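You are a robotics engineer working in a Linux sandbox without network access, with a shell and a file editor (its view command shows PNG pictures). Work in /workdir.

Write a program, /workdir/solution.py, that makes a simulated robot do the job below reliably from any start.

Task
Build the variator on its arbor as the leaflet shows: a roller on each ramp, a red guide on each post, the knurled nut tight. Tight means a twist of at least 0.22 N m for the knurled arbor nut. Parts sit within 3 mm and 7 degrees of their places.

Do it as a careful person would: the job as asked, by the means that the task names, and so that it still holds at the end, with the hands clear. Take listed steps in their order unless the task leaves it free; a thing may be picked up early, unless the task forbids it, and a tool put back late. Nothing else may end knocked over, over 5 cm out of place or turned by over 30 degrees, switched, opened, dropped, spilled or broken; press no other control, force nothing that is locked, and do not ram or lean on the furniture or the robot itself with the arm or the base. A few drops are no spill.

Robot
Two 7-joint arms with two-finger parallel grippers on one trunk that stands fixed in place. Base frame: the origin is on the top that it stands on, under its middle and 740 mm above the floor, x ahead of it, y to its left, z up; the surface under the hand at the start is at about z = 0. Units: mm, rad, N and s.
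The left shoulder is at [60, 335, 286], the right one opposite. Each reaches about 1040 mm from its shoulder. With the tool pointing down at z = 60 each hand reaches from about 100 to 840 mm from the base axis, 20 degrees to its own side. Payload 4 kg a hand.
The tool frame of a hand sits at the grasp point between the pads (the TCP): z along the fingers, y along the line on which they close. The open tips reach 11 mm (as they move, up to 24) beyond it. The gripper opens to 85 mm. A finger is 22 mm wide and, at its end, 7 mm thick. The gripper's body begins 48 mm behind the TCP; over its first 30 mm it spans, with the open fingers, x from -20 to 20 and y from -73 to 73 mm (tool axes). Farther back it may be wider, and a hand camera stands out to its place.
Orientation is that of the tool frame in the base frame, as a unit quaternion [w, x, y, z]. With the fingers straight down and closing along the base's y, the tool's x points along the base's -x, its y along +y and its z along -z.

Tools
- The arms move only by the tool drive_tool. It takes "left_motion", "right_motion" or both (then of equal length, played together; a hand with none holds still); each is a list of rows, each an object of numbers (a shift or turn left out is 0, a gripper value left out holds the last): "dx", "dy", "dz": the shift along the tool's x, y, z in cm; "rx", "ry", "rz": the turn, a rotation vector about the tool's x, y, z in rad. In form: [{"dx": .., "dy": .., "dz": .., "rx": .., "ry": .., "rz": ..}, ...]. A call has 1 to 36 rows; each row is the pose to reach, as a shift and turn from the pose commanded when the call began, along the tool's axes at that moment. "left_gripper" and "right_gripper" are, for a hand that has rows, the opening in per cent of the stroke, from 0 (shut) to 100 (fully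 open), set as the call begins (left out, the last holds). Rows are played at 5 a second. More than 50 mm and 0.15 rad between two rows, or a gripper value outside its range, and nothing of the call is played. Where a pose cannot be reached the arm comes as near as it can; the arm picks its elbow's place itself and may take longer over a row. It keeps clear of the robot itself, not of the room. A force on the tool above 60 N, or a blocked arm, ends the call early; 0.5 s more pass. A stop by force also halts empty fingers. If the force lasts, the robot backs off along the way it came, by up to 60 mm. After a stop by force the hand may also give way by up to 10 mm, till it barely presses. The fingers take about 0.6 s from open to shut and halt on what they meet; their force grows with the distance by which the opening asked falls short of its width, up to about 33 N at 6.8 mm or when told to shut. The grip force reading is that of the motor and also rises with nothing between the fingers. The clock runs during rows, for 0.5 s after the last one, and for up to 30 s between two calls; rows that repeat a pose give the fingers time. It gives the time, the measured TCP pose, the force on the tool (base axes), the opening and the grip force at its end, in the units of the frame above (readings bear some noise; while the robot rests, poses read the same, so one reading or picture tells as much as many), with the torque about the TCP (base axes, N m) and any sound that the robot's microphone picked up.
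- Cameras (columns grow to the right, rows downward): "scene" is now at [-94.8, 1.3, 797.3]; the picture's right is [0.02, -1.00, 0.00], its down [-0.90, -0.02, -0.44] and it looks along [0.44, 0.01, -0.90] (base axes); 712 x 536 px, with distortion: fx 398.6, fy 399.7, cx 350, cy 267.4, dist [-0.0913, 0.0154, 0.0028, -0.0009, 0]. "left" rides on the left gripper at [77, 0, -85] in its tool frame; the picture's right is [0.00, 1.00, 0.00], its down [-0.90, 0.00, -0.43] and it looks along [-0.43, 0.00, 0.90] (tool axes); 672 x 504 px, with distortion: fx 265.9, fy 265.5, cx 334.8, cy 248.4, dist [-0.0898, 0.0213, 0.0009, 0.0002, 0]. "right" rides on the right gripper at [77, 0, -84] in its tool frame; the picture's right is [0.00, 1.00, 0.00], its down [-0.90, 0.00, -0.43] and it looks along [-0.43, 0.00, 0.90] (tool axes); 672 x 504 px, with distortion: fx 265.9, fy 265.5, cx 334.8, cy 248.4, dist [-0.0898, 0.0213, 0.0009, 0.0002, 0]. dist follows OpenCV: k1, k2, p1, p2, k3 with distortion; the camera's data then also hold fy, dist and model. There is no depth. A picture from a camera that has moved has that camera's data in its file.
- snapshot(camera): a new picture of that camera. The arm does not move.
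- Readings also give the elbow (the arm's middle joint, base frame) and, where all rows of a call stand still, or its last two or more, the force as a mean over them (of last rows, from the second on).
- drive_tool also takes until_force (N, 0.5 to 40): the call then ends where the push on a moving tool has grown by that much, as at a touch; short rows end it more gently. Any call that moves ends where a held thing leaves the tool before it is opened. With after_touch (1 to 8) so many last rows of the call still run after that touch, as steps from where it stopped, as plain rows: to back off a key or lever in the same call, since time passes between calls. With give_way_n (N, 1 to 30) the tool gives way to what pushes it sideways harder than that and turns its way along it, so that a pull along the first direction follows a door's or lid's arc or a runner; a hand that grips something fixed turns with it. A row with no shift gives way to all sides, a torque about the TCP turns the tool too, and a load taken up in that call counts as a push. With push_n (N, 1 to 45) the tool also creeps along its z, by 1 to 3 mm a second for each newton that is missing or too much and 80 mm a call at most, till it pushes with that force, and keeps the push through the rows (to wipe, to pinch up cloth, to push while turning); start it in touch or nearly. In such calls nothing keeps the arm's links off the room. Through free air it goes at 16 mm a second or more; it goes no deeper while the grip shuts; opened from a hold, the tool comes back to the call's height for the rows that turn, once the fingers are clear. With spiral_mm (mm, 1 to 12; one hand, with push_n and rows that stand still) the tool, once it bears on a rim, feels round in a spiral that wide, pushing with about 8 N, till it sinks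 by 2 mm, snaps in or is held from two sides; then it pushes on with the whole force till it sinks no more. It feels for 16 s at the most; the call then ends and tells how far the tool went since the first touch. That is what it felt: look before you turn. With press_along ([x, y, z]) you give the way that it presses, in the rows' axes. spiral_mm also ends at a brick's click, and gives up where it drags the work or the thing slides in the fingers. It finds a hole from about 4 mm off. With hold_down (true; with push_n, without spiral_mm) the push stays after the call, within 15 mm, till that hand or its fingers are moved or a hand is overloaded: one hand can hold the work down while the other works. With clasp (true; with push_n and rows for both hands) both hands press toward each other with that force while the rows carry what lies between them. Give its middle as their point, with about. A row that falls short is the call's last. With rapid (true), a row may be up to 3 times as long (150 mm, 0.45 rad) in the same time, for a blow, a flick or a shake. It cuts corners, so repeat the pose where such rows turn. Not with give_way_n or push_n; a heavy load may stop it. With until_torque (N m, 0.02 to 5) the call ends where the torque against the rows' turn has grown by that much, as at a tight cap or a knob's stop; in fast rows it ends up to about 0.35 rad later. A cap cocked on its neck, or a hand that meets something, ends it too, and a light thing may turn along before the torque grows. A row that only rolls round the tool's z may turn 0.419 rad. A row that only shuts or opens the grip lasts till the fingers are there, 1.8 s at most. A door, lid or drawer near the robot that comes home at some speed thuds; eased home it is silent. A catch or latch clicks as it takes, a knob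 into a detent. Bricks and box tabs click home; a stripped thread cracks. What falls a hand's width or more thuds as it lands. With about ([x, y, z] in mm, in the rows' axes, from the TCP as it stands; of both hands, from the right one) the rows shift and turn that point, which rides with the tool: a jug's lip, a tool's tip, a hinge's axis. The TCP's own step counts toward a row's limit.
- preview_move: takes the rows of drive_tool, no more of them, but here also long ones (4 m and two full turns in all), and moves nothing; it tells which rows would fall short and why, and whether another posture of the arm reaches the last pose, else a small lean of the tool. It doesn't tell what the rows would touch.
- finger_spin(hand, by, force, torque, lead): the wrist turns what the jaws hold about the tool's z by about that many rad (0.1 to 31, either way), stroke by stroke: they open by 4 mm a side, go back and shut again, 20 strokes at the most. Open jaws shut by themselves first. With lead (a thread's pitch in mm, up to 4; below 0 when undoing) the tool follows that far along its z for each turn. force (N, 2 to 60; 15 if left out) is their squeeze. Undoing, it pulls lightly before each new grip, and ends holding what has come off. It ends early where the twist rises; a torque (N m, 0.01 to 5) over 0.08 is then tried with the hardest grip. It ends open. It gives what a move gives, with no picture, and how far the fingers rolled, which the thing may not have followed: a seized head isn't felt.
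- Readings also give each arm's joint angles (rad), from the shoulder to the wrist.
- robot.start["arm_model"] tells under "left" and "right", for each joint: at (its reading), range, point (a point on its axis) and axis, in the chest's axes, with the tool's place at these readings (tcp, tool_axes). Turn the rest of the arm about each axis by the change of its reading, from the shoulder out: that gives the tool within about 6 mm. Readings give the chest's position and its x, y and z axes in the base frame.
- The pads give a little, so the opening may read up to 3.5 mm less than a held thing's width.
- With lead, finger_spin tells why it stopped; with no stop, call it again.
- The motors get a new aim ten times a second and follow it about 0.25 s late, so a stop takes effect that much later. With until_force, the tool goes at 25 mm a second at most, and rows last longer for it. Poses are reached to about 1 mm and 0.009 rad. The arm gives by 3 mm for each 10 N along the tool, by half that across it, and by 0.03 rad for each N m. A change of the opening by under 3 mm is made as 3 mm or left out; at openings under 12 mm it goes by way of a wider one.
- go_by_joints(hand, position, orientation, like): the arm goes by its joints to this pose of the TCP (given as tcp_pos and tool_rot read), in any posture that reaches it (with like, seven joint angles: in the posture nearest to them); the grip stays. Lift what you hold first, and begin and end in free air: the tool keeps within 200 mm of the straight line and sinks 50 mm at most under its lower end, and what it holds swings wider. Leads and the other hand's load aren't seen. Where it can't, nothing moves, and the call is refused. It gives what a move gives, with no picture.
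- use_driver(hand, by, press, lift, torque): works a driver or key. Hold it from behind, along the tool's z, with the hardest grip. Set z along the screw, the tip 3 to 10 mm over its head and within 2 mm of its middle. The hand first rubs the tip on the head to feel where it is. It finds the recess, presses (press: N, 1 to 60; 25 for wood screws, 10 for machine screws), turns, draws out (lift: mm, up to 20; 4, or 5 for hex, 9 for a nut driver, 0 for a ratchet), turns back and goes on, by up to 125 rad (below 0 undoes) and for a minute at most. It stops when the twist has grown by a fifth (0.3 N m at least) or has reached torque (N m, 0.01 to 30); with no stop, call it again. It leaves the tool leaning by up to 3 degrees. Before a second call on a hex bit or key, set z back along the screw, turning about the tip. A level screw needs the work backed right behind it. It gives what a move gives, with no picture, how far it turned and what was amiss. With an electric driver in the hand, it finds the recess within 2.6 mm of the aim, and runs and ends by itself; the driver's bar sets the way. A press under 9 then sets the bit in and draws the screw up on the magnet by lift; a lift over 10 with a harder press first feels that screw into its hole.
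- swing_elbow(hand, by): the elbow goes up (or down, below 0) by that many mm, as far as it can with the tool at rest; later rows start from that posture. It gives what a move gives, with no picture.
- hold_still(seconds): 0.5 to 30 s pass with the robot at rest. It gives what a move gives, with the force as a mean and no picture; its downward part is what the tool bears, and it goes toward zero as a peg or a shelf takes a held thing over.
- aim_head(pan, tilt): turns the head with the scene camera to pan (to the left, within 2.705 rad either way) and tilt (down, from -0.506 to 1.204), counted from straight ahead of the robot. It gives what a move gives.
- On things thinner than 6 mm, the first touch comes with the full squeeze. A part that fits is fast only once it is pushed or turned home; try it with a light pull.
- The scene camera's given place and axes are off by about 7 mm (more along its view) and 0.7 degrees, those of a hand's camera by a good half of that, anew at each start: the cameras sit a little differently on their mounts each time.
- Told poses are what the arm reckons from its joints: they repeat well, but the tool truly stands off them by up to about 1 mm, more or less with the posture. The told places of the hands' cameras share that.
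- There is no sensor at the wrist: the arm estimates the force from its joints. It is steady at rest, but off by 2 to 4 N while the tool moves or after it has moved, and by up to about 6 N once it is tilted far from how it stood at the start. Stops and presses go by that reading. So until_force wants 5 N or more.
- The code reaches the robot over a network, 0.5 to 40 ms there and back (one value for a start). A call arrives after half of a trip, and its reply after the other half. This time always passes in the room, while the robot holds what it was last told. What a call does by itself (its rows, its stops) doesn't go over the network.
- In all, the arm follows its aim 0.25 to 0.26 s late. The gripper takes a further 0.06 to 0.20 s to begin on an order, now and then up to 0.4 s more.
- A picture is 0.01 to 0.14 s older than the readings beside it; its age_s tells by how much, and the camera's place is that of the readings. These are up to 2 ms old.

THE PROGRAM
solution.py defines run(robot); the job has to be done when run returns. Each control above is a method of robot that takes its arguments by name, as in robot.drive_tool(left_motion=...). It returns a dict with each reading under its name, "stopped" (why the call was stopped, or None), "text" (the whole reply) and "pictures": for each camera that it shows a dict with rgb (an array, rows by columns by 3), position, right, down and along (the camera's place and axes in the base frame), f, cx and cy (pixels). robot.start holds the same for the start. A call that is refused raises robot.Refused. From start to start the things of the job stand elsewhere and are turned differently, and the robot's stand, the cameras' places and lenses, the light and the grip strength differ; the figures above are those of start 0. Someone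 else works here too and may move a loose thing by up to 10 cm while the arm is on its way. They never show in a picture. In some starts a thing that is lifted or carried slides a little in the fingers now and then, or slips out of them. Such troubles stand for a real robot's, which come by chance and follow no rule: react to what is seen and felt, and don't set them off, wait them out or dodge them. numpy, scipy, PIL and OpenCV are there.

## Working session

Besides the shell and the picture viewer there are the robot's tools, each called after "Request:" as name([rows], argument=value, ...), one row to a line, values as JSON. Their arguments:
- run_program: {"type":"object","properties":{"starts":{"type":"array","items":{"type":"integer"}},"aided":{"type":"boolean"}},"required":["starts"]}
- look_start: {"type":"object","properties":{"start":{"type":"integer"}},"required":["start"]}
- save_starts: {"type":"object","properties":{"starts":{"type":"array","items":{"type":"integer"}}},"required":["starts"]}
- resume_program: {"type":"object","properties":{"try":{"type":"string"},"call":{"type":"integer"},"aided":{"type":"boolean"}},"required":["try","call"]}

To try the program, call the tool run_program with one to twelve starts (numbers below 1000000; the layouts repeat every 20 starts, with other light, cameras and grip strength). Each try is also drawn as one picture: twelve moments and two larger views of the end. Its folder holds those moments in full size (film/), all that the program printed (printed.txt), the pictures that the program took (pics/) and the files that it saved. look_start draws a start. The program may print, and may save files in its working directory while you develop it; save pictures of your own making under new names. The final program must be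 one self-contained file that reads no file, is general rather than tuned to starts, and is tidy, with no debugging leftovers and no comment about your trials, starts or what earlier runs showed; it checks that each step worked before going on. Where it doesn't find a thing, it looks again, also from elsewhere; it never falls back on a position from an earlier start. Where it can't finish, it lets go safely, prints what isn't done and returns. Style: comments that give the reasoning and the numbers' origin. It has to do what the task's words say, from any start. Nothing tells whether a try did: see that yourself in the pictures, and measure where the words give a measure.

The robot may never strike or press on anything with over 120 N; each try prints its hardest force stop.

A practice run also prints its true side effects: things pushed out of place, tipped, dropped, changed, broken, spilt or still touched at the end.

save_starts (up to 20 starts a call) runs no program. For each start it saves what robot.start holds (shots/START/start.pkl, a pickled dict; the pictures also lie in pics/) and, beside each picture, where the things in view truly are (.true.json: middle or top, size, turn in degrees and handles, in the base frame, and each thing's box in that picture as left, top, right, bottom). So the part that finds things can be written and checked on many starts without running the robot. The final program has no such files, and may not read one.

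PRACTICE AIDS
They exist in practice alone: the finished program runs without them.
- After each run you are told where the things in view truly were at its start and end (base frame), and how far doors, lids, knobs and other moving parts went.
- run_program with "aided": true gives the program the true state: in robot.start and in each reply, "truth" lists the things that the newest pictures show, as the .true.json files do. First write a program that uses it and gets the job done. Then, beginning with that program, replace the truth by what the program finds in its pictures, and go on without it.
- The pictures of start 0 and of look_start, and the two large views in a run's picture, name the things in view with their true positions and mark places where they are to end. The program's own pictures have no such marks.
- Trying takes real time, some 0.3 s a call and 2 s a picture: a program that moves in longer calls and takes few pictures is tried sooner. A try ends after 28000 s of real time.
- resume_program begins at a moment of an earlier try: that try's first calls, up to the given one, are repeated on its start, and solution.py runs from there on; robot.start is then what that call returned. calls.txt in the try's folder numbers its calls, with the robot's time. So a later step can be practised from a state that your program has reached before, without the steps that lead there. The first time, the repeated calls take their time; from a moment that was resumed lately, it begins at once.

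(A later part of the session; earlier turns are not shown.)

```bash
cd /workdir && cat src/30_vision.py src/60_finding.py
```

```text
# ---------------------------------------------------------------- pictures

class View:
    """One picture, with the camera's pose and what of the hand stands in its way."""

    def __init__(self, picture, fix=np.eye(4), hand=()):
        u, _, v = np.linalg.svd(np.array([picture[k] for k in ("right", "down", "along")], float).T)
        self.told = pose(picture["position"], u @ v)
        self.pose = self.told @ fix
        self.focal = np.array([picture["f"], picture.get("fy", picture["f"])])
        self.middle = np.array([picture["cx"], picture["cy"]])
        self.lens = picture.get("dist", np.zeros(5))
        self.rgb = np.asarray(picture["rgb"], np.uint8)
        self.hand = list(hand)
        # The grain: what is left of the brightness after taking off its local mean.
        grey = self.rgb.mean(2, dtype=np.float32)
        self.grain = 1.5 * float(np.median(np.abs(grey - cv2.blur(grey, (3, 3))))) + 0.3
        self._cache = {}

    @property
    def eye(self):
        return self.pose[:3, 3]

    def project(self, points):
        """Pixels of points; those that are far out of view go to (-99, -99)."""
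        c = (points - self.eye) @ self.pose[:3, :3]
        depth = np.maximum(c[..., 2], 1e-3)
        x, y = c[..., 0] / depth, c[..., 1] / depth
        k1, k2, p1, p2, k3 = self.lens
        r2 = np.minimum(x * x + y * y, 4.0)
        scale = 1 + r2 * (k1 + r2 * (k2 + r2 * k3))
        flat = np.stack([x * scale + 2 * p1 * x * y + p2 * (r2 + 2 * x * x),
                         y * scale + 2 * p2 * x * y + p1 * (r2 + 2 * y * y)], -1)
        return np.where((r2 < 4.0)[..., None], flat * self.focal + self.middle, -99.0)

    def ray(self, pixel):
        flat = (np.reshape(pixel, (1, 1, 2)) - self.middle) / self.focal
        return unit(self.pose[:3, :3] @ [*cv2.undistortPoints(flat, np.eye(3), np.array(self.lens, float))[0, 0], 1])

    def onto(self, pixel, height):
        """Where a pixel's ray meets a level plane."""
        ray = self.ray(pixel)
        return self.eye + ray * (height - self.eye[2]) / ray[2]

    def within(self, pixels, border=4):
        return ((pixels > border) & (pixels < np.array(self.rgb.shape[1::-1]) - 1 - border)).all(-1)

    def sees(self, points, others=()):
        """Which points are in the picture and behind neither the hand nor the (shape, pose) others."""
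        seen = self.within(self.project(points))
        for things, grow in ((self.hand, 0.6), (others, -0.3)):
            for shape, T in things:
                back = inverse(T)
                seen &= ~shape.hides(apply(back, points), apply(back, self.eye), grow)
        return seen

    def layer(self, name, *args):
        """A derived picture, made once."""
        if (name, args) not in self._cache:
            self._cache[name, args] = getattr(self, "_" + name)(*args)
        return self._cache[name, args]

    def _smooth(self):
        return cv2.GaussianBlur(self.rgb.astype(np.float32), (0, 0), 0.6)

    def _colour(self, name):
        """How surely each pixel has this colour, 0 to 1. Ratios of channels hold in light and shade.

        The limits for red and yellow lie halfway between those parts and the wood. The blue is
        so dull that a colour cast can mimic it, so it counts from the picture's usual colour."""
        red, green, blue = np.log(self.layer("smooth") + 8).transpose(2, 0, 1)
        excess = {"red": red - green - 0.43, "yellow": green - blue - 0.52,
                  "blue": blue - green - np.median(blue - green) - 0.22}[name]
        return np.clip(0.5 + excess / 0.2, 0, 1)

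    def _field(self, blur):
        """Each pixel's edge direction as a vector of twice its angle, of length up to 1.

        Metal shows brighter or darker than its ground from view to view, so only an edge's
        direction is used, not its sign; changes as weak as the grain fade out."""
        smooth = self.layer("smooth")
        gx, gy = cv2.Scharr(smooth, -1, 1, 0) / 32, cv2.Scharr(smooth, -1, 0, 1) / 32
        field = np.dstack([(gx * gx - gy * gy).sum(2), (2 * gx * gy).sum(2)])
        field /= ((gx * gx + gy * gy).sum(2) + (3 + 1.5 * self.grain) ** 2)[..., None]
        return cv2.GaussianBlur(field, (0, 0), blur) if blur else field

    def _clutter(self):
        """High where edges run in many directions, as on any part; straight edges and wood grain cancel."""
        field = self.layer("field", 0)
        return (cv2.GaussianBlur(np.linalg.norm(field, axis=2), (0, 0), 6)
                - np.linalg.norm(cv2.GaussianBlur(field, (0, 0), 6), axis=2))


def sample(image, pixels, how=cv2.INTER_LINEAR):
    """Values of a picture at an (n, m, 2) array of pixels."""
    return cv2.remap(image, np.asarray(pixels, np.float32), None, how)


def visible_edges(shape, T, view, others=()):
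    """The shape's edge samples that the view shows: points, their pixels, and the normals there."""
    eye = apply(inverse(T), view.eye)
    own, tangents = shape.edges(eye)
    free = ~shape.hides(own, eye, -0.25)
    points, tangents = apply(T, own[free]), tangents[free] @ T[:3, :3].T
    # An edge that points nearly at the camera has no usable direction in the picture.
    keep = view.sees(points, others) & (np.abs((unit(points - view.eye) * tangents).sum(1)) < 0.94)
    points, tangents = points[keep], tangents[keep]
    pixels = view.project(points)
    return points, pixels, unit(view.project(points + 0.1 * tangents) - pixels)[:, ::-1] * [1, -1]


def agreement(view, pixels, normals, blur):
    """How well the picture's edges at (n, m, 2) pixels run across the m normals: -1 to 1."""
    x, y = normals.astype(np.float32).T
    field = sample(view.layer("field", blur), pixels)
    return field[..., 0] * (x * x - y * y) + field[..., 1] * (2 * x * y)


def match(shape, T, views, others=()):
    """Share of the shape's edges that the views show in their places: about 0 to 1.

    The worse direction in each picture counts, so that one long edge of the board, say, makes no match."""
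    total, count = 0.0, 20
    for view in views:
        _, pixels, normals = visible_edges(shape, T, view, others)
        found = agreement(view, pixels[None], normals, 0)[0] if len(pixels) else np.zeros(0)
        shown, due = normals.T * found @ normals, normals.T @ normals + 2 * np.eye(2)
        total += len(pixels) * (0.7 * eigvalsh(shown, due)[0] + 0.3 * np.trace(shown) / np.trace(due))
        count += len(pixels)
    return total / count


def search(shape, poses, offsets, views, blur, others=()):
    """For each pose its best shift among the offsets: a list of (score, pose), best first."""
    middle = np.mean([T[:3, 3] for T in poses], axis=0)
    moves = [(view.project(middle + offsets) - view.project(middle))[:, None].astype(np.float32) for view in views]
    results = []
    for T in poses:
        total, count = np.zeros(len(offsets)), 10
        for view, move in zip(views, moves):
            _, pixels, normals = visible_edges(shape, T, view, others)
            if len(pixels):
                every = 1 + len(pixels) // 70
                total += every * agreement(view, pixels[::every].astype(np.float32) + move,
                                           normals[::every], blur).sum(1)
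                count += len(pixels)
        best = total.argmax()
        results.append((total[best] / count, shift(*offsets[best]) @ T))
    return sorted(results, key=lambda r: -r[0])


def edge_offsets(view, pixels, normals, reach):
    """From each pixel along its normal: the way to the likeliest edge, and its weight (0 to 1)."""
    along = steps(reach + 1.5, 0.5)
    line = sample(view.layer("smooth"), pixels[:, None] + along[:, None] * normals[:, None],
                  cv2.INTER_CUBIC)
    slope = np.linalg.norm(line[:, 2:] - line[:, :-2], axis=2)
    before, at, after = slope[:, :-2], slope[:, 1:-1], slope[:, 2:]
    along = along[2:-2]
    merit = np.sqrt(at) * np.exp(-(along / reach) ** 2) * ((at >= before) & (at > after))
    pick = np.arange(len(pixels)), merit.argmax(1)
    before, at, after = before[pick], at[pick], after[pick]
    fine = 0.25 * (after - before) / np.maximum(2 * at - before - after, 1e-6)
    weight = (merit[pick] > 0) * at ** 2 / (at ** 2 + (8 + 3 * view.grain) ** 2)
    return along[pick[1]] + np.clip(fine, -0.25, 0.25), weight


def edge_equations(shape, T, view, reach, others=()):
    """Linear equations for a small motion of the shape (shift, turn about its origin; base axes).

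    Gives rows, the offsets in pixels that they should make, and weights in which stray edges
    count little."""
    points, pixels, normals = visible_edges(shape, T, view, others)
    if not len(points):
        return np.zeros((0, 6)), np.zeros(0), np.zeros(0)
    offsets, weights = edge_offsets(view, pixels, normals, reach)
    pull = np.stack([((view.project(points + 0.1 * e) - pixels) * normals).sum(1) * 10
                     for e in np.eye(3)], 1)
    rows = np.hstack([pull, np.cross(points - T[:3, 3], pull)])
    return rows, offsets, weights / (1 + (offsets / (0.45 * reach)) ** 2)


def fit(shape, T, views, slack, reach=3.0, others=(), axes=np.eye(3)):
    """Draw the shape onto the pictures' edges, starting up to reach pixels off.

    slack: how far it is expected to be off, as three shifts and three turns along axes."""
    basis = np.kron(np.eye(2), axes) * np.asarray(slack, float)
    moved = np.zeros(6)
    for now in np.r_[np.geomspace(reach, 1.5, 4), 1.5, 1.5]:
        rows, offsets, weights = map(np.concatenate, zip(
            *(edge_equations(shape, T, view, now, others) for view in views)))
        rows = rows @ basis
        # Neighbouring samples err together, so each counts as a measure good to one pixel.
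        step = np.linalg.solve(rows.T * weights @ rows + np.eye(6), rows.T @ (weights * offsets) - moved)
        moved += step
        step = basis @ step
        T = pose(T[:3, 3] + step[:3], pose(turn=step[3:])[:3, :3] @ T[:3, :3])
    return T


# ---------------------------------------------------------------- finding parts

PEG = 8.0       # some parts are laid out on pegs this high
SEEN = 0.27     # true parts match by 0.35 to 0.8, other things by under 0.2


def right_colour(kind, T, views, others):
    """Whether a part of this kind at this pose has its colour in the views, and no other."""
    core, values = apply(T, 0.6 * kind.cloud), [np.zeros((1, 2))]
    for view in views:
        pixels = view.project(core[view.sees(core, others)])[None]
        if pixels.size:
            values.append(np.stack([sample(view.layer("colour", name), pixels)[0] for name in ("red", "yellow")], 1))
    red, yellow = np.vstack(values).mean(0)
    # Bare brass mirrors its surroundings, so the spacer does not look yellow from every side.
    return (red > 0.4) == (kind is GUIDE) and (kind is SPACER or (yellow > 0.4) == (kind is ROLLER))


def identify(bench, part, poses, views, reach, rise):
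    """The best pose of a part in the views, near one of poses: up to reach beside, rise above or below.

    Gives (match, pose)."""
    kind, others = part.kind, bench.solids(part)
    spot = poses[0][:3, 3]
    pixel = min(np.linalg.norm(view.eye - spot) / view.focal[0] for view in views)      # in mm
    step = max(2 * pixel, reach / 8)
    offsets = grid(steps(reach, step), steps(reach, step), steps(rise, 1.5 * step))
    around = spot + grid(*[steps(1, 0.5)] * 3) * (kind.radius + reach)
    blocking = [(shape, T) for shape, T in others if any(
        shape.hides(apply(inverse(T), around), apply(inverse(T), view.eye), 5).any() for view in views)]
    best = 0.0, None
    for _, T in search(kind.shape, poses, offsets, views, round(0.6 * step / pixel, 1), blocking)[:6]:
        T = search(kind.shape, [T], grid(*[steps(step, step / 2)] * 3), views, 0.8, blocking)[0][1]
        T = fit(kind.shape, T, views, (2, 2, 2, 0.1, 0.1, 0.1), 3.0, blocking)
        score = match(kind.shape, T, views, blocking)
        # A part seldom leans, so it is taken to lie flat unless that fits clearly worse.
        up = min((T[:3, :3] @ rest[2, :3] for rest in kind.rests), key=slant)
        if kind.round and slant(T[:3, 2]) > 2.5:
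            up = -T[:3, 2]
        elif kind.round and abs(T[2, 2]) < 0.3:
            up = unit(UP - T[:3, 2] * T[2, 2])
        if slant(up) < 0.3:
            flat = pose(T[:3, 3], pose(turn=unit(np.cross(up, UP)) * slant(up))[:3, :3] @ T[:3, :3])
            flat = fit(kind.shape, flat, views, (2, 2, 2, 0, 0, 0.1), 2.0, blocking)
            # What it lies on, the floor or a peg, gives its height better than the pictures do.
            gap = apply(flat, kind.cloud)[:, 2].min() - bench.floor(flat[None, :3, 3])[0]
            for rest in (0, PEG):
                if abs(gap - rest) < 1.8:
                    flat = fit(kind.shape, shift(z=rest - gap) @ flat, views, (2, 2, 0, 0, 0, 0.1), 2.0, blocking)
            flat_score = match(kind.shape, flat, views, blocking)
            if flat_score > (0.95 if slant(up) > 0.12 else 0.8) * score:
                score, T = max(score, flat_score) + 0.01, flat
        # It can neither sink into other things nor float higher than a peg.
        if (score > best[0] and -2.5 < bench.room(apply(T, kind.cloud), bench.floors + others) < PEG + 2.5
                and right_colour(kind, T, views, blocking)):
            best = score, kind.tidy(T)
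    return best


def track_stack(bench, views, newcomer=None):
    """Measure the fitted pulley and plate anew: they turn freely, and take other parts along."""
    if not bench.of(PULLEY)[0].fitted:
        return
    stacked = [part for part in bench.parts if part.fitted or part is newcomer]
    riders = [part for part in stacked if part.kind in (PULLEY, ROLLER, PLATE, GUIDE)]
    # A post's edges alone can be mixed up with those of its notch, so all riders are first turned as one.
    turns = steps(0.3, 0.01)
    about = [bench.arbor @ spin(z=turn) @ inverse(bench.arbor) for turn in turns]
    votes = np.zeros(len(turns))
    for part, view in product(riders, views):
        points, _, normals = visible_edges(part.kind.shape, part.pose, view, bench.solids(part))
        pixels = view.project(np.array([apply(T, points) for T in about]))
        # Only edges that a turn carries across themselves have a say; the rims do not.
        telling = np.abs((unit(pixels[len(turns) // 2 + 1] - pixels[len(turns) // 2]) * normals).sum(1)) > 0.5
        if telling.any():
            votes += agreement(view, pixels[:, telling], normals[telling], 0.8).sum(1)
    votes *= 1 - np.abs(turns)          # in doubt, the smaller turn
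    moved = about[votes.argmax()]
    _log('  turn %.1f' % np.degrees(turns[votes.argmax()]))  #DEV
    for part in riders:
        part.pose = moved @ part.pose
    for kind, carried in ((PULLEY, (BOSS, PULLEY, ROLLER)), (PLATE, (PLATE, GUIDE))):
        part = bench.of(kind)[0]
        if part.fitted:
            T = fit(kind.shape, part.pose, views, (0.5, 0.5, 0, 0, 0, 0.02), 2.5, bench.solids(part))
            _log('  ' + kind.name, T[:3, 3] - part.pose[:3, 3], '%.1f -> %.1f deg' % (np.degrees(heading(part.pose[:3, 0])), np.degrees(heading(T[:3, 0]))), _truth(kind, T))  #DEV
            moved = T @ inverse(part.pose)
            for other in stacked:
                if other.kind in carried:
                    other.pose = moved @ other.pose


class Survey:
    """Views from above, laid together as maps of the bench: of clutter, of red and of yellow."""

    CELL = 3.0

    def __init__(self, bench, views):
        self.bench, self.views = bench, views
        xs, ys = np.arange(0, 800, self.CELL), steps(720, self.CELL)
        self.ground = grid(xs, ys, [0]).reshape(len(xs), len(ys), 3)
        self.ground[..., 2] = bench.floor(self.ground)
        points = self.ground + 10 * UP                  # about the height of a small part's middle
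        self.maps = {name: np.zeros(points.shape[:2]) for name in (None, "red", "yellow")}
        weights, self.cover = np.full(points.shape[:2], 1e-3), np.zeros(points.shape[:2])
        for view in views:
            pixels, distance = view.project(points), np.linalg.norm(points - view.eye, axis=2)
            seen = view.within(pixels) & (distance < 620)
            seen[seen] = view.sees(points[seen], bench.screens)
            seen = cv2.erode(seen.astype(np.uint8), np.ones((3, 3)))
            # Near views count most: they are sharper and look down more steeply.
            weight = seen * (300 / distance) ** 4
            weights += weight
            self.cover += seen
            for name, total in self.maps.items():
                total += weight * sample(view.layer("colour", name) if name else view.layer("clutter"), pixels)
        for total in self.maps.values():
            total /= weights

    def sightings(self, part):
        """Where the views may show this part, apart from the known ones: (match, pose), best first."""
        kind, bench = part.kind, self.bench
        level = cv2.GaussianBlur(self.maps[kind.colour], (0, 0), 0.45 * kind.radius / self.CELL)
        peaks = (level == maximum_filter(level, 5)) & (level > (0.15 if kind.count > 1 else 0.07)) & (self.cover >= 2)
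        spots = self.ground[peaks][np.argsort(-level[peaks])]
        for other in bench.parts:
            if other is not part and other.pose is not None and (not other.fitted or other.kind is kind):
                spots = spots[np.hypot(*(spots - other.pose[:3, 3]).T[:2]) > other.kind.radius]
        found = []
        for spot in spots[:4 if kind.radius > 30 else 10]:
            around = spot + grid(steps(12, 12), steps(12, 12), [12])
            views = [view for view in self.views if view.sees(around, bench.screens).mean() > 0.7]
            views = sorted(views, key=lambda view: np.linalg.norm(view.eye - spot))[:4]
            if len(views) >= 2:
                # At the board's edge it may lie on the table or the board; on that, also on a peg.
                spot[2] = 10 if spot[2] < 20 else spot[2] + 5
                poses = [kind.lying(turn, spot) for turn in kind.turns(kind.round and not kind.colour)]
                score, T = identify(bench, part, poses, views, 9 if kind.colour else 18, 11)
                if score > 0.6 * SEEN:
                    found.append((score, T))
        return sorted(found, key=lambda r: -r[0])

    @cached_property
    def bare_spots(self):
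        """Level places on the table or the board where nothing was seen, at least 55 mm apart."""
        size = np.ones((23, 23))                        # 69 mm: a small part and the fingers round it
        x, y, height = self.ground.transpose(2, 0, 1)
        bare = (cv2.dilate(height, size) == cv2.erode(height, size)) & (height < 20) & (self.cover >= 2)
        bare &= (x > 100) & (x < 600) & (np.abs(y) < 520)      # well inside the table's edges
        clutter = np.where(bare, cv2.dilate(self.maps[None], size), 1)[::3, ::3].ravel()
        chosen = []
        for spot in self.ground[::3, ::3].reshape(-1, 3)[np.argsort(clutter)[:(clutter < 0.16).sum()]]:
            if not chosen or np.linalg.norm(chosen - spot, axis=1).min() > 55:
                chosen.append(spot)
        return chosen


# Bearings from an arm's foot (toward its own side) and distances of the views from above.
SURVEY_ROUNDS = [[(-1.2, 300), (-0.72, 430), (-0.35, 300), (0.05, 430), (0.55, 320)],
                 [(-1.35, 360), (-0.95, 500), (-0.55, 350), (-0.2, 560), (0.15, 320), (0.45, 560), (1.0, 380)]]


class Finder:
    """Looks for parts: first where they are thought to be, then round there, then everywhere."""

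    def __init__(self, bench):
        self.bench = bench
        self.survey = None
        self.rounds = 0

    def overview(self, arm):
        views = []
        for bearing, distance in SURVEY_ROUNDS[self.rounds % 2]:
            point = apply(pose(arm.shoulder * (1, 1, 0), (0, 0, arm.side * bearing)), (distance, 0, 220))
            try:
                self.bench.travel(arm, arm.facing(point), 85)
            except Miss:
                continue
            views.append(arm.look())
        return views

    def take_stock(self, views):
        """Find all loose parts anew. The plainest kinds go first, and so rule out their places."""
        self.survey, self.rounds = Survey(self.bench, views), self.rounds + 1
        for part in self.bench.parts:
            part.pose = part.pose if part.fitted else None
        for kind in (PULLEY, PLATE, GUIDE, SPACER, ROLLER, WASHER, NUT, BOSS):
            missing = [part for part in self.bench.of(kind) if not part.fitted]
            for score, T in self.survey.sightings(missing[0]) if missing else ():
                known = [part.pose for part in self.bench.of(kind) if part.pose is not None]
                if missing and score > SEEN * (0.6 if kind is GUIDE else 1) and all(apart(T, other) > kind.radius for other in known):
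                    missing.pop().pose = T

    def close_ups(self, point, part, scale=1.0):
        """Three views of a point from different sides, by whichever arm gets there best."""
        bench, options = self.bench, []
        around, solids = point + grid(*[steps(8, 8)] * 2, [4]), bench.solids(part)
        for arm, roll, lean, far in product(bench.arms, steps(2.1, 0.7), ((0, 0), (0, 0.35), (0, 0.7), (0, -0.3)),
                                            (65, 95, 130)):
            T = arm.facing(point, roll, lean)
            poses = np.array([T @ shift(-x * scale, -y * scale, -far * scale) for x, y in ((25, 55), (75, 0), (25, -55))])
            cost = (arm.strain(poses).max() + (arm is not bench.active) + far / 40 + 1.5 * abs(lean[1])
                    + 0.15 * abs(roll - arm.posture[5]) + min(arm.strain(T[None])[0], 1.5))
            if cost < np.inf:
                options.append((cost, arm, poses))
        rated = []
        for cost, arm, poses in sorted(options, key=lambda option: option[0]):
            if len(rated) < 12 and all(bench.freedom(arm, T, 85) > 14 for T in poses):
                hidden = np.mean([np.any([shape.hides(apply(inverse(S), around), apply(inverse(S) @ T, CAMERA), -1)
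                                          for shape, S in solids], axis=0) for T in poses])
                rated.append((cost + 4 * hidden, arm, poses))
        for _, arm, poses in sorted(rated, key=lambda option: option[0])[:4]:
            views = []
            try:
                for T in sorted((poses, poses[::-1]), key=lambda order: apart(order[0], arm.aim))[0]:
                    bench.travel(arm, T, 85)
                    views.append(arm.look())
                return views
            except Miss:
                continue
        raise Miss(f"no view of the {part.kind.name}")

    def recheck(self, views):
        """Rollers and guides lie loose in their seats; one that the views miss there has to be looked for."""
        bench = self.bench
        for part in bench.of(GUIDE if bench.of(PLATE)[0].fitted else ROLLER):
            others = bench.solids(part)
            if part.fitted and sum(len(visible_edges(part.kind.shape, part.pose, view, others)[0]) for view in views) > 120:
                T = fit(part.kind.shape, part.pose, views, (0.7, 0.7, 0.7, 0.02, 0.02, 0.02), 3, others)
                _log('     re %.2f' % match(part.kind.shape, T, views, others), (T - part.pose)[:3, 3])  #DEV
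                part.fitted = match(part.kind.shape, T, views, others) > SEEN

    def confirm(self, part, *guesses):
        """Look closely for a part near some poses; note where it is, and tell whether it was there."""
        bench, kind = self.bench, part.kind
        views = self.close_ups(np.mean([apply(T, kind.middle) for T in guesses], axis=0), part)
        at_arbor = apart(guesses[0], bench.arbor) < 60
        if at_arbor:
            track_stack(bench, views, part if part.pose is guesses[0] else None)
        best = SEEN, None
        for thorough, T in product((False, True), guesses):
            poses = [T] + [pose(apply(T, kind.middle)) @ turn @ pose(-kind.middle) for turn in kind.turns(thorough)]
            found = identify(bench, part, poses, views, 14 if thorough else 6, 8 if thorough else 4)
            best = max(best, found, key=lambda result: result[0])
            # A fair match that is much as expected needs no search through all turns.
            if best[0] > 1.6 * SEEN and differ(nearest_twin(kind, best[1], T), best[1])[1] < 0.2:
                break
        part.pose = best[1]
        part.match = best[0]  #DEV
        if at_arbor and part.pose is not None:
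            self.recheck(views)
        return part.pose is not None

    def on_shaft(self, part):
        """A ring that falls over the arbor may slide down to its seat, or hang on the way."""
        kind = part.kind
        if kind not in STACK:
            return False
        seat, foot = STACK[kind], kind.cloud[:, 2].min()
        heights = np.arange(seat, max(SHOULDER - foot, seat + 8) + 8, 15)
        return self.confirm(part, *(self.bench.arbor @ shift(z=height) for height in heights))

    def locate(self, part):
        """Make sure of a part's pose, wherever it has got to."""
        last = part.pose
        if last is not None:
            if self.confirm(part, last) or (apart(last, self.bench.arbor) < 70 and self.on_shaft(part)):
                return
            print(f"The {part.kind.name} is not where it was; looking round there.")
            nearby = Survey(self.bench, self.close_ups(last[:3, 3], part, 2.2))
            if any(self.confirm(part, T) for _, T in nearby.sightings(part)[:2]):
                return
        print(f"Looking for the {part.kind.name} all over the bench.")
        arms = sorted(self.bench.arms, key=lambda arm: arm is not self.bench.active)
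        self.take_stock([view for arm in arms for view in self.overview(arm)])
        part.pose = None
        if not (any(self.confirm(part, T) for _, T in self.survey.sightings(part)[:4]) or self.on_shaft(part)):
            raise Miss(f"the {part.kind.name} was not found")
```

```bash
cd /workdir && cat src/70_planning.py
```

```text
# ---------------------------------------------------------------- planning

# What a part can catch on as it comes down: the pocket's walls, the post, or else the shaft's top.
CATCH = {ROLLER: STACK[PULLEY] + 19.1, GUIDE: STACK[PULLEY] + 41}
STEEPEST = 1.06     # lean of the tool, 60 degrees: beyond it the finger links meet the table
PICK_PLAY = 7       # the jaws open this much wider than a part to come down round it
GRAZE = 0.7         # the tips may bear on the floor by this much; the arm gives 0.3 mm for each N


def nearest_twin(kind, T, seat):
    """Of all the turns in which a part fills the seat alike, the one nearest to the pose T."""
    if kind.round:
        axis = seat[:3, 2] * (1 if seat[:3, 2] @ T[:3, 2] >= 0 else -1)
        turn = unit(np.cross(T[:3, 2], axis)) * np.arccos(min(1.0, T[:3, 2] @ axis))
        return pose(seat[:3, 3], pose(turn=turn)[:3, :3] @ T[:3, :3])
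    return min(seat @ kind.twins, key=lambda S: differ(S, T)[1])


def seats(bench, kind):
    """The places where parts of this kind belong."""
    pulley, plate = bench.of(PULLEY)[0].pose, bench.of(PLATE)[0].pose
    if kind is ROLLER:
        # It comes to rest at the foot of its ramp, 25 mm from the axis; the fingers need 1.5 mm more.
        return [pulley @ pocket @ shift(26.5, 0, 20.3) @ spin(x=PI / 2) for pocket in SIXTHS]
    if kind is GUIDE:
        # Its slot has to take the post and its foot the plate's notch, so it goes midway between them.
        midway = blend(pulley @ shift(z=33), nearest_twin(PLATE, pulley, plate), 0.5)
        return [midway @ post @ shift(38.4, 0, 3.5) for post in THIRDS]
    turn = heading((pulley if kind is PLATE else bench.arbor)[:3, 0])
    return [pose(bench.arbor[:3, 3] + STACK[kind] * UP, (0, 0, turn))]


def free_seats(bench, kind):
    taken = [part.pose for part in bench.of(kind) if part.fitted]
    return [seat for seat in seats(bench, kind) if all(apart(seat, T) > 8 for T in taken)]


def way_out(tool):
    """The most upward way along which open pads slide off a part."""
    return unit(UP - tool[:3, 1] * tool[2, 1])


class Station:
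    """Where a part is gripped or let go: a cost for each hold at each of the part's poses there.

    Reach and lean are rated for all at once; the slow test for clearance is made only of the favourites."""

    def __init__(self, bench, arm, part, holds, usable, poses, costs, lean, play, drop=0.0):
        self.bench, self.arm, self.part, self.holds, self.poses = bench, arm, part, holds, np.array(poses)
        self.play, self.drop = play, drop       # how much wider the jaws open; how high it may be let go
        self.rises = {}
        self.costs = np.full((len(holds), len(poses)), np.inf, np.float32)
        frames, ups = np.array([grip for grip, _, _ in holds]), self.poses[:, 2, :3].T
        leans, slopes = np.arccos(np.clip(-frames[:, :3, 2] @ ups, -1, 1)), np.abs(frames[:, :3, 1] @ ups)
        hold, place = np.nonzero(usable[:, None] & (leans <= lean) & (slopes < 0.5))
        tools = self.poses[place] @ frames[hold]
        # The lowest corner of the pads shows at once which holds would reach into the floor.
        tips = np.array([fingertip(width) for _, width, _ in holds])[hold]
        lowest = tools[:, 2, 3] + tips * tools[:, 2, 2] - 11 * np.abs(tools[:, 2, 0])
        above = lowest + drop + GRAZE > bench.floor(self.poses[:, :3, 3])[place]
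        hold, place, tools = hold[above], place[above], tools[above]
        self.usual = 0.6 + 0.2 * drop            # stands for the cost of clearance until that is tested
        self.costs[hold, place] = (np.broadcast_to(costs, len(poses))[place] + self.usual + arm.strain(tools)
                                   + 2 * leans[hold, place] + 2.5 * leans[hold, place] ** 4 + 3 * slopes[hold, place])
        self.least = self.costs.min(1)

    def clearance(self, T, grip, width):
        """The cost of bringing the hand here: infinite if it would touch anything."""
        bench, tool = self.bench, T @ grip
        others, shut = bench.solids(self.part), apply(tool, hand_points(round(width)))
        if bench.room(shut, others, 1) < 0.4 or bench.room(shut, bench.floors, 1) < -GRAZE:
            return np.inf
        opened = apply(tool, hand_points(round(width + self.play)))
        swept = np.vstack([opened + rise * way_out(tool) for rise in (0, 8, 22)])
        room = bench.room(swept, others, 6)
        if room < 0.4 or bench.room(swept, [(self.part.kind.shape, T)], 1) < 0.4:
            return np.inf
        # The robot stops an arm some 15 to 30 mm short of its own body.
        aloof = bench.room(apply(tool, hand_points(85)), bench.body, 32)
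        snags = sum(apart(tool, snag) < 12 and abs(tool[:3, 1] @ snag[:3, 1]) > 0.9 for snag in bench.snags)
        barred = sum(np.less(differ(tool, T), (70, 0.4)).all() for T in self.arm.barred)
        return 0.15 * (6 - room) + 0.3 * (32 - aloof) + 3 * snags + 8 * barred

    def settle(self, hold):
        """Test the favourite for a hold. Gives (the part's pose, its rise) if that was tested before."""
        which = hold, self.costs[hold].argmin()
        T, (grip, width, _) = self.poses[which[1]], self.holds[hold]
        if which in self.rises:
            return T, self.rises[which]
        best = np.inf, 0.0
        for rise in np.arange(self.drop, -0.1, -0.75):
            cost = self.clearance(shift(z=rise) @ T, grip, width) + 0.25 * rise
            if cost >= best[0]:
                break
            best = cost, rise
        self.costs[which] += best[0] - self.usual
        self.rises[which], self.least[hold] = best[1], self.costs[hold].min()
        return None


def cheapest(choices):
    """The best of (arm, costs of the holds, stations): (cost, arm, hold, stations, their results), or None."""
    while True:
        totals = [costs + sum(station.least for station in stations) for _, costs, stations in choices]
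        best = int(np.argmin([total.min() for total in totals]))
        hold, (arm, _, stations) = int(totals[best].argmin()), choices[best]
        if totals[best][hold] == np.inf:
            return None
        results = []
        for station in stations:
            results.append(station.settle(hold))
            if results[-1] is None:
                break
        else:
            return totals[best][hold], arm, hold, stations, results


def reach_for(bench, part, holds, lean, play):
    """The best way to get at a part that stays where it is: (arm, grip, width)."""
    costs, everyone = np.array([cost for _, _, cost in holds]), np.ones(len(holds), bool)
    poses = part.pose @ (part.kind.twins if play else np.eye(4)[None])
    best = cheapest([(arm, costs, [Station(bench, arm, part, holds, everyone, poses,
                                           0.6 * (arm is not bench.active), lean, play)]) for arm in bench.arms])
    if best is None:
        raise Miss(f"no way was found to get at the {part.kind.name}")
    _, arm, hold, _, [(T, _)] = best
    return arm, inverse(part.pose) @ T @ holds[hold][0], holds[hold][1]


def pokes(part):
    """Holds with shut jaws whose tips stand just above the part's highest point."""
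    cloud = apply(part.pose, part.kind.cloud)
    top = cloud[cloud[:, 2] > cloud[:, 2].max() - 0.7].mean(0)
    return [(inverse(part.pose) @ pose(top + 2 * UP) @ turn @ spin(y=lean) @ OUTWARD
             @ shift(x, y, -fingertip(0) - 11 * np.tan(abs(lean))), 0, 0.1 * np.hypot(x, y))
            for turn, (lean, x, y) in product(yaws(12), grid([0, -0.5, 0.5], [0, -8, 8], [0, -4, 4]))]


def ease_of_regrip(bench, kind, turn, spot):
    """The cost of taking a part up again that is set down so, with the arm that suits it."""
    lean = slant(turn[:3, 2]) / 2 * (kind is not ROLLER)
    if lean < 0.3:
        return min(arm.strain(arm.facing(spot + 30 * UP)[None])[0] for arm in bench.arms)
    # To be stood up it is gripped from half way toward its top, with the camera on the low side.
    tool = pose(spot + 12 * UP, (0, 0, heading(turn[:3, 2]))) @ spin(y=lean) @ OUTWARD @ shift(z=-24)
    cost = min(arm.strain(tool[None])[0] for arm in bench.arms)
    clear = cost < np.inf and bench.room(apply(tool, hand_points(24)), bench.floors + bench.solids(), 4) > 3
    return cost if clear else np.inf


def goals(bench, part, spots, aside):
    """Where a part may be put, the best sorts first: (least cost, poses, their costs, lean, play, drop)."""
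    kind = part.kind
    # The nut is spun by the wrist, so the tool has to stand along the shaft. Between the posts and the
    # other rollers there is room only for upright fingers that open by a millimetre each.
    lean, play = {ROLLER: (0.12, 2), NUT: (0.12, 8)}.get(kind, (0.55, 6))
    shifts = (0, -1, 1) if kind is ROLLER else (0,)         # a roller finds the foot of its ramp by itself
    poses = [seat @ shift(x) @ kind.twins for seat in free_seats(bench, kind) for x in shifts]
    if not aside:
        yield 0.0, np.vstack(poses), 0.0, lean, play, kind.drop

    def like(turn):
        if kind.round:
            return abs(abs(part.pose[2, 2]) - abs(turn[2, 2])) < 0.1
        return part.pose[2, :3] @ turn[2, :3] > 0.95

    ready = kind.rests[0]
    again = 3 * like(ready) + 20 * (like(ready) and part.staged > 0)
    # Let go at a tilt of 15 degrees, well short of toppling, a part rocks back onto its foot.
    tipped = [spin(y=a) for a in (0.26, -0.26)] + [spin(x=a) for a in (0.26, -0.26)] * (not kind.round)
    sorts = [(2.0 + again, [ready]), (6.0 + again, [T @ ready for T in tipped] * (not like(ready))),
             (14.0, [turn for turn in kind.rests[1:] if not like(turn)] * (not like(ready) and not kind.round)),
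             (26.0, [turn for turn in kind.rests[1:] if like(turn)])]
    for least, rests in sorted(sorts, key=lambda sort: sort[0]):
        poses, costs = [], []
        for rest, yaw in product(rests, yaws(16)):
            lying = kind.lying(yaw @ rest, (0, 0, 0)) @ (kind.twins if kind is ROLLER else kind.twins[::24])
            for spot in spots:
                way = apart(part.pose, pose(spot)) + apart(pose(spot), bench.arbor)
                cost = ease_of_regrip(bench, kind, yaw @ rest, spot) + way / 700
                if cost < 4:
                    poses.extend(pose(spot) @ lying)
                    costs.extend([least + cost] * len(lying))
        if poses:
            yield least, poses, costs, STEEPEST, PICK_PLAY, 0.75


class Stuck(Miss):
    """The fingers have no room round a part."""


class Plan:
    """How a part is moved once: to its seat, or to a bare spot where it can be gripped better."""

    def __init__(self, bench, part, spots, holder=None, aside=False):
        """With a holder, that arm has the part already and only its goal is chosen. aside rules out the seat."""
        kind = part.kind
        holds = [(holder.grip, holder.span, 0.0)] if holder else kind.holds
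        costs, everyone = np.array([cost for _, _, cost in holds]), np.ones(len(holds), bool)
        picks = {holder: []} if holder else {
            arm: [Station(bench, arm, part, holds, everyone, part.pose @ kind.twins,
                          0.6 * (arm is not bench.active), STEEPEST, PICK_PLAY)] for arm in bench.arms}
        best, choices = None, []
        for least, *goal in goals(bench, part, spots, aside):
            if best and best[0] < least + 2:
                break
            for arm, pick in picks.items():
                usable = np.isfinite(pick[0].least) if pick else everyone
                choices.append((arm, costs, pick + [Station(bench, arm, part, holds, usable, *goal)]))
            best = cheapest(choices)
            if best and best[0] < 4:
                break
        if best is None:
            raise Stuck(f"no way was found to move the {kind.name}")
        self.cost, self.arm, hold, stations, results = best
        grip, self.span, _ = holds[hold]
        self.grip = grip if holder else inverse(part.pose) @ results[0][0] @ grip
        goal, self.rise = results[-1]
        self.goal = goal @ grip @ inverse(self.grip)
        self.play = stations[-1].play
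        self.seating = apart(self.goal, bench.arbor) < 50
        self.catch = CATCH.get(kind, SHAFT_TOP) - apply(self.goal, kind.cloud)[:, 2].min() - self.rise
```

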